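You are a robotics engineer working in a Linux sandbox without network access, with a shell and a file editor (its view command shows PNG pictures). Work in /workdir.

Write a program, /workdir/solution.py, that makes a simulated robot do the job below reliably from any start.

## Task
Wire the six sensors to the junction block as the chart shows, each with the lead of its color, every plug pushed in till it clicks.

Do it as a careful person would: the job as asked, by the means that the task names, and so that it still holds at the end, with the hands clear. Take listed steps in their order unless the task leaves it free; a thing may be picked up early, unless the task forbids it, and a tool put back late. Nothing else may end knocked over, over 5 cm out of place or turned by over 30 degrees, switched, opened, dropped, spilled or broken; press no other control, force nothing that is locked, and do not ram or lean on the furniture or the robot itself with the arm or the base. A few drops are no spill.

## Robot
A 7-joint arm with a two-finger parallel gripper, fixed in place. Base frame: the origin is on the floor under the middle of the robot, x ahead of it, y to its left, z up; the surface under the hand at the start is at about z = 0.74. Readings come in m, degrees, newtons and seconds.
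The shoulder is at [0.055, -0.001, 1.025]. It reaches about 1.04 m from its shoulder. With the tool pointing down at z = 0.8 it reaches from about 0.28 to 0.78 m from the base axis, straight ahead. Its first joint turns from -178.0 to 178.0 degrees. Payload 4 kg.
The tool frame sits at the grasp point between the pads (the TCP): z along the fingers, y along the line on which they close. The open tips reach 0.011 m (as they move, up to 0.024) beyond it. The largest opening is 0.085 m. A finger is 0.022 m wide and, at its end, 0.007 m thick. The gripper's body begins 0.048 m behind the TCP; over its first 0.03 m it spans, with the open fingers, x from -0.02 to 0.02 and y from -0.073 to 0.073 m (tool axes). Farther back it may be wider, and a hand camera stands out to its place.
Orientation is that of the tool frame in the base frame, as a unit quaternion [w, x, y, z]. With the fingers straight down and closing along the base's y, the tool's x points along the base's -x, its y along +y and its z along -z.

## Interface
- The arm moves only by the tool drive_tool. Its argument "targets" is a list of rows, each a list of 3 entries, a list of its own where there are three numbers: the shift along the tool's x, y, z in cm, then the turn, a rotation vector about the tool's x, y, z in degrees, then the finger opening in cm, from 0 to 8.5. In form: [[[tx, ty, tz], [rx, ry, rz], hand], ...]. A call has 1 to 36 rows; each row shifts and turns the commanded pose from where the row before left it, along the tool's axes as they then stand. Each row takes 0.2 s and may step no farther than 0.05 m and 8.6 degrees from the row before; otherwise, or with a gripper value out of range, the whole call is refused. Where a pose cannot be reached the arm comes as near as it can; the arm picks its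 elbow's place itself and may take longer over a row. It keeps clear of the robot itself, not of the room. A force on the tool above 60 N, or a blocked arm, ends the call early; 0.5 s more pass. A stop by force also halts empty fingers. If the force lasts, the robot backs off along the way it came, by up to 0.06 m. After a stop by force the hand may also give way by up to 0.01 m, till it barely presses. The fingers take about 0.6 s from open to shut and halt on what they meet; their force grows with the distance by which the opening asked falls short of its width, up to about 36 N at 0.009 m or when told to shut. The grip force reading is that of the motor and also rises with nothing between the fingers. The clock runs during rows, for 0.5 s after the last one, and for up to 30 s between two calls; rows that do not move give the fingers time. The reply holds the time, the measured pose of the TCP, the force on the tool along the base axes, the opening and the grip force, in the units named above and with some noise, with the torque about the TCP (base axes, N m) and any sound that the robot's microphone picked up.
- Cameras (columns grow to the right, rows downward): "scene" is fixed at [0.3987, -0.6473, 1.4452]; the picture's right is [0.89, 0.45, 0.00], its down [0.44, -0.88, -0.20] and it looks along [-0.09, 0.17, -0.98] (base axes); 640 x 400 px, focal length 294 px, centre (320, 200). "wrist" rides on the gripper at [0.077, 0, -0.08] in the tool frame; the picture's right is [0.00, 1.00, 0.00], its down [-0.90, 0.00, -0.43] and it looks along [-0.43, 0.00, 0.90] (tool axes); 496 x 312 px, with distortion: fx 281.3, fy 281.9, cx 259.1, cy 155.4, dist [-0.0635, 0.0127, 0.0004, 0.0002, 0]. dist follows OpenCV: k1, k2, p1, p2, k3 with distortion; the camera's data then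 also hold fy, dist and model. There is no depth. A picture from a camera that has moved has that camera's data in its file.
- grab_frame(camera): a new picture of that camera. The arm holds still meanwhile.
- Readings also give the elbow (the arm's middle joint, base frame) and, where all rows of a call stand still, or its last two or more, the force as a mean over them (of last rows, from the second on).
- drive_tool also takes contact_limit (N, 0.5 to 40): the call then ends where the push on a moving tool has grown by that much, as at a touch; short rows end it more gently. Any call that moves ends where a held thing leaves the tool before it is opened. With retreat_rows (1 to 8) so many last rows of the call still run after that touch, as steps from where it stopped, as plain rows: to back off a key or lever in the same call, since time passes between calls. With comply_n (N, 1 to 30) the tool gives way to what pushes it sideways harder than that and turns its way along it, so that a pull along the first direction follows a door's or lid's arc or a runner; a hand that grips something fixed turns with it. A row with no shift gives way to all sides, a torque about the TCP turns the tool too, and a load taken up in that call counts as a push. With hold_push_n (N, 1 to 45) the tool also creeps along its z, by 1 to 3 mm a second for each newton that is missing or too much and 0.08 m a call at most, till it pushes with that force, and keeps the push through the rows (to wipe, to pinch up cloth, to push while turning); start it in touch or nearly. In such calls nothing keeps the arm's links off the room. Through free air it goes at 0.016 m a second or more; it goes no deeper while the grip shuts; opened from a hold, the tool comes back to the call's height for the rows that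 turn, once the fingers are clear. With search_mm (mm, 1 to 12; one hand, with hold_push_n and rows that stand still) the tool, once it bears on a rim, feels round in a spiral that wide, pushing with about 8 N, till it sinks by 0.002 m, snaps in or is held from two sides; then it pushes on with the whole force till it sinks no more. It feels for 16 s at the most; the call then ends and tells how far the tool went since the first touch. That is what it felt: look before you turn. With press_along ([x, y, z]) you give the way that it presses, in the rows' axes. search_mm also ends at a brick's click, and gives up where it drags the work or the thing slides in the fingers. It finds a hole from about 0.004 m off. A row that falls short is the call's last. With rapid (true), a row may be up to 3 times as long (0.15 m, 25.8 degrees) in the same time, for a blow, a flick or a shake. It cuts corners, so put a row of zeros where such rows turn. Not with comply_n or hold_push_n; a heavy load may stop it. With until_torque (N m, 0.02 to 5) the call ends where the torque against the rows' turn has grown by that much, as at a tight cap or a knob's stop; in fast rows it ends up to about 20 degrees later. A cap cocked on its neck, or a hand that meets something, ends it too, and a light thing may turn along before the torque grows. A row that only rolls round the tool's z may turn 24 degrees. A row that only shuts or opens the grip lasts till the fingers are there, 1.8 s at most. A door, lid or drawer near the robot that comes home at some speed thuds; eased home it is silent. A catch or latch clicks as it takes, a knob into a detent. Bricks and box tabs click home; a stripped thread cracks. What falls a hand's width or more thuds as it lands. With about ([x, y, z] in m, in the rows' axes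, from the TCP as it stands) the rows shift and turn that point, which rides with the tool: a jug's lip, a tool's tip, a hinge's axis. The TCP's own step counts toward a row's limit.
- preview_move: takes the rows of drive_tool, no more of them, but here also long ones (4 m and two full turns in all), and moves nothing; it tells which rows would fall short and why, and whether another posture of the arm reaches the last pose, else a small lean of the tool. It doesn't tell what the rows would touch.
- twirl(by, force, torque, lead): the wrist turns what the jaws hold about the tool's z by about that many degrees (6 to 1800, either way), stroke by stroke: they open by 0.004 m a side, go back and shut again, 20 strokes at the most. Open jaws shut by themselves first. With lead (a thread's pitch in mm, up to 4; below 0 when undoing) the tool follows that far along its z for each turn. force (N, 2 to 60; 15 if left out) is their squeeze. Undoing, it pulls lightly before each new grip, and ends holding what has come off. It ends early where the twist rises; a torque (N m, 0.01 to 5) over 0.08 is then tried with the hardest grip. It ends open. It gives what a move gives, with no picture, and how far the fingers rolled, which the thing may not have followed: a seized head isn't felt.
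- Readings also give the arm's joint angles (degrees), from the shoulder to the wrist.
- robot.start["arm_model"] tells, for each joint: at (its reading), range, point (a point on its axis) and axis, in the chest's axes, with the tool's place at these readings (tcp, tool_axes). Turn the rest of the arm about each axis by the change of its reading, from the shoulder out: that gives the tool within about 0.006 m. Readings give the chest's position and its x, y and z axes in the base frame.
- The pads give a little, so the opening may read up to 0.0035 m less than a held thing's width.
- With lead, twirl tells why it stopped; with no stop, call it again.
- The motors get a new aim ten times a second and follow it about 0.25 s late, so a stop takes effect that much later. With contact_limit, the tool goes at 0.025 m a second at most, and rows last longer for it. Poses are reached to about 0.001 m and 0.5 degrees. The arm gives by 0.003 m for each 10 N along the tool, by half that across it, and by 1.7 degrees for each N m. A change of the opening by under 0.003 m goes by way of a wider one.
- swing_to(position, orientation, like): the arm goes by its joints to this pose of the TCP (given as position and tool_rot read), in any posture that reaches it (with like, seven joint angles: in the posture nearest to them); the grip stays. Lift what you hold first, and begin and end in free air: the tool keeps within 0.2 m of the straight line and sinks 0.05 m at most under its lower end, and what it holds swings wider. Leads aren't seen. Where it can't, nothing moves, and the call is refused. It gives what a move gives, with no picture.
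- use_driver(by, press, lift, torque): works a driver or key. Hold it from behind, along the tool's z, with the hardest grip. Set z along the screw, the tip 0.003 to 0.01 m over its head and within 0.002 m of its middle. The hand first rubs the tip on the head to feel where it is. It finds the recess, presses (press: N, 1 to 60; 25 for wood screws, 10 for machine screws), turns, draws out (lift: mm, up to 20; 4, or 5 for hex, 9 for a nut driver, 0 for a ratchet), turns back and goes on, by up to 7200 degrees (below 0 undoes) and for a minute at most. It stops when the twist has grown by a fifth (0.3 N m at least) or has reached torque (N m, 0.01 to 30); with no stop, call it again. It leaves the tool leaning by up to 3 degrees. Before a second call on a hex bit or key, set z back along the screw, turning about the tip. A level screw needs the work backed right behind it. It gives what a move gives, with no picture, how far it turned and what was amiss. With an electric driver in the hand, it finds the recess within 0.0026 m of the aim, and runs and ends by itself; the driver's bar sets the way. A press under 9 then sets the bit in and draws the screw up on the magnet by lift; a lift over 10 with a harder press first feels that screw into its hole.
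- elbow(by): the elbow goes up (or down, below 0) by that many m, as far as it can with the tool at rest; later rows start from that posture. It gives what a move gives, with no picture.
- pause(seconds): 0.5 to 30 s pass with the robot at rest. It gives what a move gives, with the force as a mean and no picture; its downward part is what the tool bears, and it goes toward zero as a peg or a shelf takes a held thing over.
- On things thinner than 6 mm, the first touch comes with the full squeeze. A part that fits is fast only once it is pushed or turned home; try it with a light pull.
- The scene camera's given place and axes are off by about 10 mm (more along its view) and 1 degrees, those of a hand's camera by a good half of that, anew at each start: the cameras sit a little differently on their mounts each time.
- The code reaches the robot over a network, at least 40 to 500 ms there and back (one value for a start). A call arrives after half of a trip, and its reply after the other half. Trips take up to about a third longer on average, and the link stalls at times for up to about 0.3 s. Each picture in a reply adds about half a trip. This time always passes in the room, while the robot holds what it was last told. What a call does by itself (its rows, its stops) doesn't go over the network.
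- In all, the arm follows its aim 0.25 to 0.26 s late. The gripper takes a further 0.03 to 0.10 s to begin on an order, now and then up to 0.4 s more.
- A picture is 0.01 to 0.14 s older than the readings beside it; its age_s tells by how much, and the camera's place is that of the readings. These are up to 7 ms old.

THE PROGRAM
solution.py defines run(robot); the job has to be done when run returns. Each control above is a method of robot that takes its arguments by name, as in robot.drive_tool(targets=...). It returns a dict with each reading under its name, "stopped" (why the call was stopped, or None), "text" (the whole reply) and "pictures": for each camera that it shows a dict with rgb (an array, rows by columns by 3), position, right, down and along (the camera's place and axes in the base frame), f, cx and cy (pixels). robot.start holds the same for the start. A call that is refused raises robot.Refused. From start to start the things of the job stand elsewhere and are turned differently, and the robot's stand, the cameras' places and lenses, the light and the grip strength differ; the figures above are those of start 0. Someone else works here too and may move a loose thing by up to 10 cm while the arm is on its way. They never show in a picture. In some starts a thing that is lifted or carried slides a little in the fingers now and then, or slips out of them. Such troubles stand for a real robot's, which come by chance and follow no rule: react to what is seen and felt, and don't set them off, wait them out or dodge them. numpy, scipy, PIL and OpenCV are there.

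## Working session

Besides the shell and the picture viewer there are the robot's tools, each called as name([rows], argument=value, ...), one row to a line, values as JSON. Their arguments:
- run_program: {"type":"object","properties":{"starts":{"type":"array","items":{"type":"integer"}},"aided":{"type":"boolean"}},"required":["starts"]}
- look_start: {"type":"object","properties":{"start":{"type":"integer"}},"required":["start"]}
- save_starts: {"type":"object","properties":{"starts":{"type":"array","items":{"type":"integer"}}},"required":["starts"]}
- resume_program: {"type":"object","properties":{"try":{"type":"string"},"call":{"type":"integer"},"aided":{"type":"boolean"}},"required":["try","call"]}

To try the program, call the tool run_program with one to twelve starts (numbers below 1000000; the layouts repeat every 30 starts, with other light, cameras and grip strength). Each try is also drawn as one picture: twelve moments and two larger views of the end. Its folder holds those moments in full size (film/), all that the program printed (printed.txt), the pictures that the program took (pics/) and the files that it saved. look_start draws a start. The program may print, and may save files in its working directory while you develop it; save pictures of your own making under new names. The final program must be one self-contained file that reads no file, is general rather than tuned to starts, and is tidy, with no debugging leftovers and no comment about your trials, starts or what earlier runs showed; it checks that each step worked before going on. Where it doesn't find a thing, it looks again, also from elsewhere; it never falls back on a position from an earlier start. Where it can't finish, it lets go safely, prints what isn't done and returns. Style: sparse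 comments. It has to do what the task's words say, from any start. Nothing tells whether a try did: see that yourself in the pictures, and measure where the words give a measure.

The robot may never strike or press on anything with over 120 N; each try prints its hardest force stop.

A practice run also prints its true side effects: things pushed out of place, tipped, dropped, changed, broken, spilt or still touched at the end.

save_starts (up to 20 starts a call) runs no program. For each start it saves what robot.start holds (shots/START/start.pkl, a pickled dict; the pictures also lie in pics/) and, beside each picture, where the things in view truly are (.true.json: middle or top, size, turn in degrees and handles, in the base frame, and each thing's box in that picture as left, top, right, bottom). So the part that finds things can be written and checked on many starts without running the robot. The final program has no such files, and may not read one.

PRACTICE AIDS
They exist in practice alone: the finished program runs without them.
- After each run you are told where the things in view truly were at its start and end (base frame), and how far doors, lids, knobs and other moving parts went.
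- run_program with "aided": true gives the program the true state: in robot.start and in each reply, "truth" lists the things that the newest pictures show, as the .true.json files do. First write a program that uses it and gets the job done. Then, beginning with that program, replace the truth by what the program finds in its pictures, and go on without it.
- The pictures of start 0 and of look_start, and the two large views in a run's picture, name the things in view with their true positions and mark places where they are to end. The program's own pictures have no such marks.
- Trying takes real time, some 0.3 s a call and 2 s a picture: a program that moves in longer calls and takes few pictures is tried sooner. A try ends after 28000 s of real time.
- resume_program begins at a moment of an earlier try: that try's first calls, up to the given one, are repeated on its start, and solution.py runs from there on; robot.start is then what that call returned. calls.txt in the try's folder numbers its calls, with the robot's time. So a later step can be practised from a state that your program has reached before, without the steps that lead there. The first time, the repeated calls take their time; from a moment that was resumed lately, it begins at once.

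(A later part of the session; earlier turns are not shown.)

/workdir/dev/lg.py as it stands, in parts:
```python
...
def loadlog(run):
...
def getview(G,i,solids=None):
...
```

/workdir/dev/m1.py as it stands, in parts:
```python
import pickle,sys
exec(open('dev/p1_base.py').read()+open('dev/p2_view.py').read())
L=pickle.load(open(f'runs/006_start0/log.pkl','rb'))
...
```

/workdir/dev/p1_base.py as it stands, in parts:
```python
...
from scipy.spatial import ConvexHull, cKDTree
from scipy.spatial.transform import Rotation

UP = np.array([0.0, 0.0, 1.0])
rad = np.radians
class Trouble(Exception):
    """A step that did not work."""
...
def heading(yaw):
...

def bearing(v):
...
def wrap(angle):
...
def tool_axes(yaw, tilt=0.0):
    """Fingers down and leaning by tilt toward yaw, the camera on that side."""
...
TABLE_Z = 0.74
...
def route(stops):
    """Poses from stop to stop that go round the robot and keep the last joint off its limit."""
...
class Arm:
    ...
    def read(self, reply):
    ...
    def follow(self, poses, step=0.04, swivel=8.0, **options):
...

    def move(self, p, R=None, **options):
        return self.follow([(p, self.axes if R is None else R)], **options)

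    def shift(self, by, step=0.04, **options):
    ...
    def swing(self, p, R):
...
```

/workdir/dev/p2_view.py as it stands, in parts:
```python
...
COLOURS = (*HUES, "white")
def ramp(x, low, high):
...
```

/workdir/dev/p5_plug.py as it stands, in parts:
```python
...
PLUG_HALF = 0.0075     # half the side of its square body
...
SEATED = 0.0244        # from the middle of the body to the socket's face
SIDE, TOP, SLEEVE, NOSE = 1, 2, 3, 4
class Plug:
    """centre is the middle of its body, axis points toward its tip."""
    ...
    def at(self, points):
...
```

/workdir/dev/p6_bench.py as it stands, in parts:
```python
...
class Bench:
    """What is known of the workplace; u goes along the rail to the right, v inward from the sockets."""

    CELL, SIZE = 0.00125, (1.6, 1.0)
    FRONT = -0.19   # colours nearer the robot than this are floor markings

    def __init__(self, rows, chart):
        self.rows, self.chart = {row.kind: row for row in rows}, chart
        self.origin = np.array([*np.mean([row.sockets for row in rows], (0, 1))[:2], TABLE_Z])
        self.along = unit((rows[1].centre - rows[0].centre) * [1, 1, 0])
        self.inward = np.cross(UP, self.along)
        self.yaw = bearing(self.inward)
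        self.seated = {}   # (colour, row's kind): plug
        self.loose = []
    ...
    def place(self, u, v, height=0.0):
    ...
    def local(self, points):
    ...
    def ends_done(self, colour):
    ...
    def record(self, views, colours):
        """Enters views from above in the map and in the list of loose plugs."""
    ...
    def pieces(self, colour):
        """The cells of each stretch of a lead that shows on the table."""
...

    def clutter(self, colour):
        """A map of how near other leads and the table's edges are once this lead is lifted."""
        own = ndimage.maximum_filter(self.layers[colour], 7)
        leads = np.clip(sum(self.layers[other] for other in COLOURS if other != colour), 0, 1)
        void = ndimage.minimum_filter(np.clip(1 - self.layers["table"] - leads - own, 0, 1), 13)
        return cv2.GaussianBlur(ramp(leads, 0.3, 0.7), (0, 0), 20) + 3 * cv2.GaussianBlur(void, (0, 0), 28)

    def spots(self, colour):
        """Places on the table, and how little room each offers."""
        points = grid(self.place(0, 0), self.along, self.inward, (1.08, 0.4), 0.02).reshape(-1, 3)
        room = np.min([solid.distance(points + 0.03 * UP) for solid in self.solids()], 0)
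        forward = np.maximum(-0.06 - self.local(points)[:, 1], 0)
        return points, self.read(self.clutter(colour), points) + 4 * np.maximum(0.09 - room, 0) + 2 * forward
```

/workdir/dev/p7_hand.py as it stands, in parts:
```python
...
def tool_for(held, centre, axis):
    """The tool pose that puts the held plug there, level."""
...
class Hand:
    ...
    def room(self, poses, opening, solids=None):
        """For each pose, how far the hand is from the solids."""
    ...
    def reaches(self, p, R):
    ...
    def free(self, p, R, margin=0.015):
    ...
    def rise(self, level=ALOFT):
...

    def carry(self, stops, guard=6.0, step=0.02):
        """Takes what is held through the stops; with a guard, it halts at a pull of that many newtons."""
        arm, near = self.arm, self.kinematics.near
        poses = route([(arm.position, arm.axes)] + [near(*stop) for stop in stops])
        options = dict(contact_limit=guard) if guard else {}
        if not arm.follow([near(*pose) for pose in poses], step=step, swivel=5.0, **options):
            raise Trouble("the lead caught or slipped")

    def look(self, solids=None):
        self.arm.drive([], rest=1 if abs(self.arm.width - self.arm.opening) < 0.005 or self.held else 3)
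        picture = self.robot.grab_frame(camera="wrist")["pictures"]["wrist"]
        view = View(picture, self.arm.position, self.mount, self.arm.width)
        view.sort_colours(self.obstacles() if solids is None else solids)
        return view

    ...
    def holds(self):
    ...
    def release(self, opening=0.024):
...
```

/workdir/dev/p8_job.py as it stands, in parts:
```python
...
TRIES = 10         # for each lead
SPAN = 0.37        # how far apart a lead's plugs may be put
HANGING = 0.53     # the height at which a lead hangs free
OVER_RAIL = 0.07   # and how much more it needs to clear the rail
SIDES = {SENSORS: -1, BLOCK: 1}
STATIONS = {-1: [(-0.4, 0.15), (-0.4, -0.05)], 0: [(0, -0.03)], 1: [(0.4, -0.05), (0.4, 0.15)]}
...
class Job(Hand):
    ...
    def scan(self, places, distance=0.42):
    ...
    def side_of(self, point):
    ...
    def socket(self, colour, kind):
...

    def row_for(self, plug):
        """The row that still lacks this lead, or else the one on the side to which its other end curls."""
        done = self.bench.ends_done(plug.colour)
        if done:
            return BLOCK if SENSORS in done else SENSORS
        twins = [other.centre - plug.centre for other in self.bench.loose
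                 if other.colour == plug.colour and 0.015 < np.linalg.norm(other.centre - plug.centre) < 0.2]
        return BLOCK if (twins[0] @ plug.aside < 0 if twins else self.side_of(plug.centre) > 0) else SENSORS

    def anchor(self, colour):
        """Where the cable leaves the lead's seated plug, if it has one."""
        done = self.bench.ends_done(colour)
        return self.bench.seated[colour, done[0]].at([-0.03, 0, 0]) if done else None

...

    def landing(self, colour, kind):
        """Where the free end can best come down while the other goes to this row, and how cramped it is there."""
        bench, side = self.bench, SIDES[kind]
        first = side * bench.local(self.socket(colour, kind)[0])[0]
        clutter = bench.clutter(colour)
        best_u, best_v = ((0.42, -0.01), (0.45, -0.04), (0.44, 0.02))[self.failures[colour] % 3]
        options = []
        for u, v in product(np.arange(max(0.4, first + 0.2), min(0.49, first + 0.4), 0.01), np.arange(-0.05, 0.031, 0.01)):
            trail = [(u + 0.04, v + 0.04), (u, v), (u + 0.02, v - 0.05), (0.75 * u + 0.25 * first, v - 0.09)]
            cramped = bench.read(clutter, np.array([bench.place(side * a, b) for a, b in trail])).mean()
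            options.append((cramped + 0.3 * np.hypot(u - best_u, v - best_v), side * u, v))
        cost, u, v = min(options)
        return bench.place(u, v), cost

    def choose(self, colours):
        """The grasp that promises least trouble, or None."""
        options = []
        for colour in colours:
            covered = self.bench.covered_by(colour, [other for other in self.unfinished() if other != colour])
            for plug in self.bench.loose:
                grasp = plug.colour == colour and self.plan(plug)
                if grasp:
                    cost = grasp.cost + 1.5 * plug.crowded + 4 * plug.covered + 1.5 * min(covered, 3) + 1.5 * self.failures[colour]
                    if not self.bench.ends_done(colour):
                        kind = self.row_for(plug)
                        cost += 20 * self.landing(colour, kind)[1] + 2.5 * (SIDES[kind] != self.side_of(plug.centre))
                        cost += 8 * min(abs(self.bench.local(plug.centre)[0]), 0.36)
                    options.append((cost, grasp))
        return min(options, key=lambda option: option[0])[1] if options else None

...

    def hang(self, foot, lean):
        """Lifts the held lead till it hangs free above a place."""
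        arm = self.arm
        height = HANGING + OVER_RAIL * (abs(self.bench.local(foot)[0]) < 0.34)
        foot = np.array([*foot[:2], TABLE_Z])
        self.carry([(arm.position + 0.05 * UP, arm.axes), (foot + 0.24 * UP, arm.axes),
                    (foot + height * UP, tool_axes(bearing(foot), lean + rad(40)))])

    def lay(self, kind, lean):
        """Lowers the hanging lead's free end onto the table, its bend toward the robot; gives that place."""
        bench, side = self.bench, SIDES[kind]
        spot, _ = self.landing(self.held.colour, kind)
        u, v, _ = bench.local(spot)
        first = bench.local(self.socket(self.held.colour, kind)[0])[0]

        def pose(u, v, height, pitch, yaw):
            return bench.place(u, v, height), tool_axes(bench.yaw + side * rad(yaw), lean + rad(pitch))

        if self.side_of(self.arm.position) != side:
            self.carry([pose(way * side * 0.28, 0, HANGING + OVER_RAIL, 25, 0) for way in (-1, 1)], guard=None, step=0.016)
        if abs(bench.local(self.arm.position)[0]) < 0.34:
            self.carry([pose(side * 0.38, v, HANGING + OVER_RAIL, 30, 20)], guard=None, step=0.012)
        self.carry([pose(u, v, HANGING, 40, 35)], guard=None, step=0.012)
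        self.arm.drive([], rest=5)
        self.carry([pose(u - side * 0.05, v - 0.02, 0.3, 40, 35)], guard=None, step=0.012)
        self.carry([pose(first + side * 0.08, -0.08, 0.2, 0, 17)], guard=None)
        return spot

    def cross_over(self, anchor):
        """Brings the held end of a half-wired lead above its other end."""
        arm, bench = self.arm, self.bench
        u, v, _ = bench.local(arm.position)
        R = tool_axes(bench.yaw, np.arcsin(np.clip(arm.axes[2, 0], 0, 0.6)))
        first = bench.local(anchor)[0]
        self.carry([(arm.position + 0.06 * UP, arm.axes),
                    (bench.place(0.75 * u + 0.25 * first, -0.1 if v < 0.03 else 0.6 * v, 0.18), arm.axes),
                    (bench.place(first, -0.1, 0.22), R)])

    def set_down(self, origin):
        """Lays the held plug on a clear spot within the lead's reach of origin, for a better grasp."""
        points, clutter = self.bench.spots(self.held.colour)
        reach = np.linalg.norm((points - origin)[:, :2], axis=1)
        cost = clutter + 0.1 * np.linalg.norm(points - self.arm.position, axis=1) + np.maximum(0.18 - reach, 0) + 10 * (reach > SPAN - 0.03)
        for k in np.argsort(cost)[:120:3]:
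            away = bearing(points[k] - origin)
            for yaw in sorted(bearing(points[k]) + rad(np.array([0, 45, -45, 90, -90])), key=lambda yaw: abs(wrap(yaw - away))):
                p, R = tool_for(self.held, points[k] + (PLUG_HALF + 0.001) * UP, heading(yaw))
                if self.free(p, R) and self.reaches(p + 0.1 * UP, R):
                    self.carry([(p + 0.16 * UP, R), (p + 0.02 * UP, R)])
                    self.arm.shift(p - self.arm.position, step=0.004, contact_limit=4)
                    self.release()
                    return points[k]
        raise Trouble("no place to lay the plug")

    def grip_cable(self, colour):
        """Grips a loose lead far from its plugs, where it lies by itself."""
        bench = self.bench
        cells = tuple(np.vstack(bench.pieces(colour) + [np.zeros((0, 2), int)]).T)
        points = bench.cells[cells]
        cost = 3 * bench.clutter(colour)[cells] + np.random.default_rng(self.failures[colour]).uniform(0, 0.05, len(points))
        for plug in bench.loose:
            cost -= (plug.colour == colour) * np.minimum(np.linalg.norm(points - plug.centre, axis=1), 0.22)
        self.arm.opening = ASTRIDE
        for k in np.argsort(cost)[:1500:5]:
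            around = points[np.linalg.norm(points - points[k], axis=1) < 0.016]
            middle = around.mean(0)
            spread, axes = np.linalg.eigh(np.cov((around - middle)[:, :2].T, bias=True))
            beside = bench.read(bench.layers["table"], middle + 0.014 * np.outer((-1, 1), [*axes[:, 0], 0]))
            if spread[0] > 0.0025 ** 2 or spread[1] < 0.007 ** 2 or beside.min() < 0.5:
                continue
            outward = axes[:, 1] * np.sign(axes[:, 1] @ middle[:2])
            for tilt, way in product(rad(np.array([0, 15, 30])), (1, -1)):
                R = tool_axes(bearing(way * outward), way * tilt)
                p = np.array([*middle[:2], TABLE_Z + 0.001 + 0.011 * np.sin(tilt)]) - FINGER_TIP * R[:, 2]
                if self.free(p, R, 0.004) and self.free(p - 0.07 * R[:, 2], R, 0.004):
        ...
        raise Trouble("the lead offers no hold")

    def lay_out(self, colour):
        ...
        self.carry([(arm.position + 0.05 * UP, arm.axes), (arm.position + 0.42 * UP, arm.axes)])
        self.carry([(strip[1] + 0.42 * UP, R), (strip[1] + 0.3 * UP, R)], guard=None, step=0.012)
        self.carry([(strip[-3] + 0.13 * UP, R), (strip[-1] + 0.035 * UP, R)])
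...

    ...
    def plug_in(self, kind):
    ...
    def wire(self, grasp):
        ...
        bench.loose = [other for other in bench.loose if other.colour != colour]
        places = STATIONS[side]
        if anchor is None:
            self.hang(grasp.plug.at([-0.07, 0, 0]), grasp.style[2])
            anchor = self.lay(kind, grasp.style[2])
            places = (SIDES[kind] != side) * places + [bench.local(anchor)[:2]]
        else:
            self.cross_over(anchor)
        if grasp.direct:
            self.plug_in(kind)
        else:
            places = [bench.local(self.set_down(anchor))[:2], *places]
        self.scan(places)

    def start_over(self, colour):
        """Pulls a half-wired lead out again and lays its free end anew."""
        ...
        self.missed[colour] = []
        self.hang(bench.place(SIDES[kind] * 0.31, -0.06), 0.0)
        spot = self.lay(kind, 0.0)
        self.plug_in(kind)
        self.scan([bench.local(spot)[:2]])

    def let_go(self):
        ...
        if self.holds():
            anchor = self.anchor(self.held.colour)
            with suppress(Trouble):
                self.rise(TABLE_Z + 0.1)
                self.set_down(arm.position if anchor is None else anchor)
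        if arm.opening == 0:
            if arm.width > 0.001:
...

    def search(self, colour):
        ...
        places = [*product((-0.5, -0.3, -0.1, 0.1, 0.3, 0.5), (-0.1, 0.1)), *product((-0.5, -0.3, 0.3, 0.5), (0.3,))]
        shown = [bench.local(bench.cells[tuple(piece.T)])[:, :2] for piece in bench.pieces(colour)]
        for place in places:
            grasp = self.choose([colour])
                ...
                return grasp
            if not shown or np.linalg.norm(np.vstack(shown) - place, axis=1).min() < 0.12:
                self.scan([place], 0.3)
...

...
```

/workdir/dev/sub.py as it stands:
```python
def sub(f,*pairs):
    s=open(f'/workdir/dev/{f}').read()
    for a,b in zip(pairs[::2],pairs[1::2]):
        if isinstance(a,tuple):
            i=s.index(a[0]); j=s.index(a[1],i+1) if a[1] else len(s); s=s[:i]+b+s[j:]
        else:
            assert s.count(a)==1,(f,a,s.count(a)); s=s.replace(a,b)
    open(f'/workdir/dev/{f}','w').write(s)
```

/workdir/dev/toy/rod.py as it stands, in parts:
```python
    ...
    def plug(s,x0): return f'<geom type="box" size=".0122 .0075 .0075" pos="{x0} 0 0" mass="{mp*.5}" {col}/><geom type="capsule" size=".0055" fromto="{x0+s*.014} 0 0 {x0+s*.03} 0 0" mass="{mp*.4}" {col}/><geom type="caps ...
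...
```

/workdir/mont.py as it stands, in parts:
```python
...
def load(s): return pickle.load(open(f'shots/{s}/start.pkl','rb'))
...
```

```bash
cd /workdir/dev; cp -r /workdir/dev /workdir/tmp/dev_026; python3 - <<'E'
from sub import sub
sub('p1_base.py',
'from scipy.spatial.transform import Rotation\n','from scipy.spatial.transform import Rotation, Slerp\n',
'    def move(self, p, R=None, **options):','''    def glide(self, poses, step):
        """Follows the poses with soft starts and stops, so that what hangs from the hand doesn't swing."""
        places, axes = zip((self.position, self.axes), *poses)
        turns = Rotation.from_matrix(np.array(axes))
        rows = np.maximum(np.linalg.norm(np.diff(places, axis=0), axis=1) / step, (turns[:-1].inv() * turns[1:]).magnitude() / rad(5))
        marks = np.cumsum([0, *(rows + 1e-6)])
        calls = int(marks[-1] / 29) + 1
        progress = np.cumsum(np.tile(np.convolve(np.ones(int(marks[-1] / calls) + 1), np.ones(6)), calls))
        for times in np.split(progress / progress[-1] * marks[-1], calls):
            between = np.column_stack([np.interp(times, marks, x) for x in np.transpose(places)])
            if not self.follow(zip(between, Slerp(marks, turns)(times).as_matrix())):
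                return False
        return True

    def move(self, p, R=None, **options):''')
sub('p7_hand.py',
('    def carry(self, stops','    def look(self'),'''    def carry(self, stops, guarded=True):
        """Takes what is held through the stops; if guarded, slowly and halting at a pull."""
        arm, near = self.arm, self.kinematics.near
        poses = [near(*pose) for pose in route([(arm.position, arm.axes)] + [near(*stop) for stop in stops])]
        if not (arm.follow(poses, step=0.02, swivel=5.0, contact_limit=6) if guarded else arm.glide(poses, 0.014)):
            raise Trouble("the lead caught or slipped")

''')
sub('p6_bench.py',
('    def clutter(self','    def spots('),'''    def extent(self, colour):
        """u and v of what shows of a lead."""
        return self.local(self.cells[tuple(np.vstack(self.pieces(colour) + [np.zeros((0, 2), int)]).T)])[:, :2]

    def peril(self, colour):
        """From 0 to 1, how near a lead lies to a side of the table."""
        return ramp(abs(self.extent(colour)[:, 0]).max(initial=0), self.SIDE - 0.12, self.SIDE - 0.03)

    def clutter(self, colour):
        """A map of how near other leads and the table's edges are once this lead is lifted."""
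        own = ndimage.maximum_filter(self.layers[colour], 7)
        others = [other for other in COLOURS if other != colour]
        bare = np.clip(self.layers["table"] + own + sum(self.layers[other] for other in others), 0, 1)
        leads = sum(ramp(self.layers[other], 0.3, 0.7) * float(1 + 2.5 * self.peril(other)) for other in others)
        return cv2.GaussianBlur(leads, (0, 0), 23) + 3 * cv2.GaussianBlur(ndimage.minimum_filter(1 - bare, 13), (0, 0), 28)

''',
'    FRONT = -0.19   # colours nearer the robot than this are floor markings\n','    SIDE, FRONT = 0.6, -0.19   # the table\'s edges; colours beyond them are floor markings\n')
sub('p8_job.py',
'HANGING = 0.53 ','HANGING = 0.55 ','OVER_RAIL = 0.07','OVER_RAIL = 0.05',
('    def row_for(self','    def anchor('),'''    def offset(self, colour, kind):
        """How far the lead's socket in this row is from the middle of the rail."""
        return abs(self.bench.local(self.socket(colour, kind)[0])[0])

    def row_costs(self, plug):
        """A lead's free end stays clear of the rail if its first socket is an outer one, on the side to which it curls."""
        twins = [other.centre - plug.centre for other in self.bench.loose
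                 if other.colour == plug.colour and 0.015 < np.linalg.norm(other.centre - plug.centre) < 0.3]
        curl = -np.sign(twins[0] @ plug.aside) if twins else 0
        return {kind: 70 * max(0.0, 0.15 - self.offset(plug.colour, kind)) + 1.75 * (1 - curl * side)
                + 1.0 * (side != self.side_of(plug.centre)) for kind, side in SIDES.items()}

    def row_for(self, plug):
        done = self.bench.ends_done(plug.colour)
        return min((kind for kind in SIDES if kind not in done), key=self.row_costs(plug).get)

''',
('    def landing(self','    def choose('),'''    def landing(self, colour, kind):
        """Where the free end can best come down while the other goes to this row, and how cramped it is there."""
        bench, side, first = self.bench, SIDES[kind], self.offset(colour, kind)
        clutter = bench.clutter(colour)
        best_u, best_v = ((0.41, -0.02), (0.45, -0.04), (0.42, 0.02))[self.failures[colour] % 3]
        options = []
        for u, v in product(np.arange(0.38, 0.525, 0.01), np.arange(-0.06, 0.041, 0.01)):
            rest = min(u, first + 0.28)
            trail = [(u, v + 0.03), (u, v), (rest, v - 0.01), (0.8 * rest + 0.2 * first, v - 0.08)]
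            cramped = bench.read(clutter, np.array([bench.place(side * a, b) for a, b in trail])).mean()
            options.append((cramped + 0.25 * np.hypot(u - best_u, v - best_v) + 0.4 * (u - rest), side * u, v))
        cost, u, v = min(options)
        return bench.place(u, v), cost

    def urgency(self, colour):
        """Leads go first that lie where the wiring will run, or that could be pushed off the table."""
        u, v = self.bench.extent(colour).T
        return 3 * ramp(np.sum((abs(u) < 0.3) & (v < 0.06)), 50, 300) + 2 * self.bench.peril(colour)

''',
('''                        cost += 20 * self.landing''','''                    options.append((cost, grasp))'''),'''                        cost += self.row_costs(plug)[kind] + 25 * self.landing(colour, kind)[1] - self.urgency(colour)
''',
('    def hang(self','    def cross_over('),'''    def hang(self, foot, lean):
        """Lifts the held lead till it hangs free above a place, or beside it if the lead catches."""
        arm, bench = self.arm, self.bench
        u, v, _ = bench.local(foot)
        self.carry([(arm.position + 0.05 * UP, arm.axes)])
        for du, dv in ((0, 0), (0, -0.08), (0.08, -0.04), (-0.08, -0.04)):
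            top = bench.place(u + du, v + dv, HANGING + OVER_RAIL * (abs(u + du) < 0.34))
            with suppress(Trouble):
                return self.carry([(bench.place(u + du, v + dv, 0.24), arm.axes), (top, tool_axes(bearing(top), lean / 2 + rad(35)))])
            if not self.holds():
                break
        raise Trouble("the lead caught or slipped")

    def lay(self, kind, lean):
        """Sets the hanging lead's free end on the table and draws the rest toward the robot; gives that place."""
        bench, side = self.bench, SIDES[kind]
        spot, _ = self.landing(self.held.colour, kind)
        (u, v, _), (here, _, _) = bench.local(np.array([spot, self.arm.position])) * [side, 1, 1]

        def pose(u, v, height, yaw=25, tilt=lean / 2 + rad(30)):
            return bench.place(side * u, v, height), tool_axes(bench.yaw + side * rad(yaw), tilt)

        if here < 0.34:
            self.carry([pose(max(here, -0.36), 0, HANGING + OVER_RAIL)], guarded=False)
            self.carry([pose(way, 0, HANGING + OVER_RAIL) for way in (0, 0.37) if way > here], guarded=False)
        self.carry([pose(u, v + 0.035, HANGING)], guarded=False)
        self.carry([pose(u, v + 0.035, 0.48), pose(u - 0.085, v - 0.07, 0.32),
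                    pose(self.offset(self.held.colour, kind) + 0.02, -0.11, 0.18, 12, lean)], guarded=False)
        return spot

''',
('    def set_down(self','    def grip_cable('),'''    def set_down(self):
        """Lays the held plug on a clear spot nearby, where it can be taken well; gives that spot."""
        arm, anchor = self.arm, self.anchor(self.held.colour)
        points, cost = self.bench.spots(self.held.colour)
        way = np.linalg.norm((points - arm.position)[:, :2], axis=1)
        cost += 0.4 * way + 2 * np.maximum(0.06 - way, 0) + 2 * np.maximum(np.linalg.norm(points[:, :2], axis=1) - 0.74, 0)
        if anchor is not None:
            cost += 10 * (np.linalg.norm(points - anchor, axis=1) > SPAN)
        facing = bearing(arm.axes @ self.held.axis)
        for k in np.argsort(cost)[:120:3]:
            for yaw in sorted(bearing(points[k]) + rad(np.array([0, 30, -30, 60, -60])), key=lambda yaw: abs(wrap(yaw - facing))):
                p, R = tool_for(self.held, points[k] + (PLUG_HALF + 0.001) * UP, heading(yaw))
                for level in (p[2] + 0.05, p[2] + 0.16) if self.free(p, R) and self.reaches(p + 0.1 * UP, R) else ():
                    stops = [(arm.position + max(0.0, level - arm.position[2]) * UP, arm.axes), (p + (level - p[2]) * UP, R)]
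                    if self.room(route(stops), arm.width).min() > 0.01:
                        self.carry(stops + [(p + 0.02 * UP, R)])
                        arm.shift(p - arm.position, step=0.004, contact_limit=4)
                        self.release()
                        return points[k]
        raise Trouble("no place to lay the plug")

''',
'''        cells = tuple(np.vstack(bench.pieces(colour) + [np.zeros((0, 2), int)]).T)
        points = bench.cells[cells]
        cost = 3 * bench.clutter(colour)[cells] + ''','''        points = bench.origin + bench.extent(colour) @ [bench.along, bench.inward]
        cost = 3 * bench.read(bench.clutter(colour), points) + ''',
'''(strip[1] + 0.3 * UP, R)], guard=None, step=0.012)''','''(strip[1] + 0.3 * UP, R)], guarded=False)''',
('''        places = STATIONS[side]
        if anchor is None:''','    def start_over('),'''        places = STATIONS[side]
        if not grasp.direct:
            return self.scan([bench.local(self.set_down())[:2], *places])
        if anchor is None:
            self.hang(grasp.plug.at([-0.06, 0, 0]), grasp.style[2])
            places = (SIDES[kind] != side) * places + [bench.local(self.lay(kind, grasp.style[2]))[:2]]
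        else:
            self.cross_over(anchor)
        self.plug_in(kind)
        self.scan(places)

''',
'''        self.hang(bench.place(SIDES[kind] * 0.31, -0.06), 0.0)
        spot = self.lay(kind, 0.0)
        self.plug_in(kind)
''','''        try:
            self.hang(bench.place(SIDES[kind] * 0.3, -0.14), 0.0)
            spot = self.lay(kind, 0.0)
        finally:
            if self.holds():
                self.plug_in(kind)
''',
'''            anchor = self.anchor(self.held.colour)
            with suppress(Trouble):
                self.rise(TABLE_Z + 0.1)
                self.set_down(arm.position if anchor is None else anchor)
''','''            with suppress(Trouble):
                self.set_down()
''',
'SPAN = 0.37 ','SPAN = 0.34 ',
'''        shown = [bench.local(bench.cells[tuple(piece.T)])[:, :2] for piece in bench.pieces(colour)]
''','''        shown = bench.extent(colour)
''','''if not shown or np.linalg.norm(np.vstack(shown) - place, axis=1).min() < 0.12:''','''if not len(shown) or np.linalg.norm(shown - place, axis=1).min() < 0.12:''')
E
cd ..; cat > dev/t11.py <<'E'
# offline: replay the first scan of logged runs and show the planner's first choices
from lg import *
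def job(run,upto=None):
    G=loadlog(run); s=int(run.split('start')[1])%30
    class FR: start=pickle.load(open(f'shots/{s}/start.pkl','rb'))
    J=Job(FR); J.bench=B=G['bench']; J.wiring=G['wiring']; J.mount=G['mount']
    idx=[i for i,x in enumerate(G['views']) if x[0].startswith('scan/work')][:5]
    B.record([getview(G,i)[0] for i in idx],COLOURS); return J
if __name__=='__main__':
  for run in sys.argv[1:]:
    J=job(run); B=J.bench; out=[]; t=time.time(); left=list(COLOURS)
    while left:
        g=J.choose(left)
        if not g: out.append('none for %s'%left); break
        c=g.plug.colour; k=J.row_for(g.plug); T,cost=J.landing(c,k)
        out.append('%s%s%s%s r%.1f(%.2f %.2f c%.2f)'%(c[:3],'' if g.direct else '-I','*'*bool(SIDES[k]!=J.side_of(g.plug.centre)),k,J.row_costs(g.plug)[k],*B.local(T)[:2],cost))
        left.remove(c); B.layers['table']+=ndimage.maximum_filter(B.layers[c],5); B.layers[c][:]=0; B.loose=[p for p in B.loose if p.colour!=c]
        for kk in 'SX':
            s,i=J.socket(c,kk); B.seated[c,kk]=Plug(c,s-SEATED*i,i)
    print(run,' '.join(out),'%ds'%(time.time()-t))
E
python3 dev/t11.py 026_start31 026_start32 026_start37 026_start41 026_start46 026_start52 022_start4 022_start19 022_start25
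```

```text
026_start31 greS r0.0(-0.46 -0.04 c0.02) whiX r0.0(0.45 -0.04 c0.02) yel*S r1.0(-0.46 -0.04 c0.02) ora*S r1.0(-0.45 -0.04 c0.02) blu*X r1.0(0.41 -0.02 c0.00) red*X r1.0(0.41 -0.02 c0.00) 9s
026_start32 yel*S r1.0(-0.41 -0.02 c0.00) whiX r0.0(0.40 -0.02 c0.01) greS r0.0(-0.41 -0.02 c0.00) ora*S r1.0(-0.41 -0.02 c0.00) blu*X r1.0(0.41 -0.02 c0.00) red*X r1.0(0.41 -0.02 c0.00) 7s
026_start37 whiX r0.0(0.41 -0.02 c0.00) greS r0.0(-0.38 -0.06 c0.04) red*X r1.0(0.41 -0.02 c0.00) yel*S r1.0(-0.44 -0.03 c0.01) blu*X r1.0(0.41 -0.02 c0.00) ora-I*S r2.8(-0.41 -0.02 c0.00) 17s
026_start41 whiX r0.0(0.45 -0.04 c0.02) greS r0.0(-0.41 -0.03 c0.02) yel*S r1.0(-0.41 -0.03 c0.02) blu*X r1.0(0.41 -0.02 c0.00) red*X r1.0(0.41 -0.02 c0.00) ora-I*S r1.0(-0.41 -0.02 c0.00) 22s
026_start46 blu*X r1.0(0.41 -0.02 c0.00) greS r0.0(-0.41 -0.02 c0.00) ora*S r1.0(-0.41 -0.02 c0.00) yel*S r1.0(-0.41 -0.02 c0.00) whiX r0.0(0.41 -0.02 c0.00) red*X r1.0(0.41 -0.02 c0.00) 21s
026_start52 whiX r0.0(0.41 -0.02 c0.01) yel*S r1.0(-0.50 -0.05 c0.05) greS r0.0(-0.49 -0.05 c0.05) red*X r1.0(0.41 -0.02 c0.01) blu*X r1.0(0.41 -0.02 c0.01) ora*S r1.0(-0.41 -0.02 c0.00) 10s
022_start4 greS r0.0(-0.41 -0.02 c0.00) red*X r1.0(0.45 -0.05 c0.02) whiX r0.0(0.45 -0.05 c0.03) yel*S r1.0(-0.41 -0.02 c0.00) blu*X r1.0(0.40 -0.04 c0.01) ora*S r1.0(-0.41 -0.02 c0.00) 15s
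022_start19 yel*S r1.0(-0.49 -0.04 c0.03) whiX r0.0(0.41 -0.02 c0.00) ora*S r1.0(-0.45 -0.05 c0.05) greS r0.0(-0.48 -0.03 c0.03) blu*X r1.0(0.41 -0.02 c0.00) red*X r1.0(0.41 -0.02 c0.00) 12s
022_start25 yel*S r1.0(-0.43 -0.03 c0.01) greS r0.0(-0.43 -0.03 c0.01) whiX r0.0(0.41 -0.02 c0.00) ora*S r1.0(-0.43 -0.03 c0.01) blu*X r1.0(0.41 -0.02 c0.00) red*X r1.0(0.41 -0.02 c0.00) 11s
```

```bash
cd /workdir; ls; ls dev; wc -l dev/p*.py dev/wrap.py; cat dev/build.sh
```

```text
dev
mont.py
pics
runs
shots
solution.py
start0
tmp
build.sh
e1.py
e2.py
e3.py
e4.py
e5.py
e6.py
e7.py
e8.py
e9.py
env.py
landings.py
layouts.py
lg.py
lib0.py
m1.py
m2.py
m3.py
m4.py
m5.py
mkfast.py
mont.py
moves.py
p1_base.py
p2_view.py
p3_rail.py
p4_chart.py
p5_plug.py
p6_bench.py
p7_hand.py
p8_job.py
show.py
show.sh
sub.py
t1.py
t10.py
t11.py
t2.py
t3.py
t4.py
t5.py
t6.py
t7.py
t8.py
t9.py
top.py
toy
wrap.py
x_fast.py
x_land.py
x_lay.py
x_model.py
x_short.py
x_unplug.py
x_watch.py
  286 dev/p1_base.py
  159 dev/p2_view.py
  162 dev/p3_rail.py
   93 dev/p4_chart.py
  165 dev/p5_plug.py
  114 dev/p6_bench.py
  213 dev/p7_hand.py
  491 dev/p8_job.py
   82 dev/wrap.py
 1765 total
#!/bin/sh
cd /workdir
cat dev/p[1-8]_*.py > solution.py
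[ "$1" = final ] || cat dev/wrap.py $1 >> solution.py
python3 -c "exec(open('solution.py').read())" && wc -l solution.py
```

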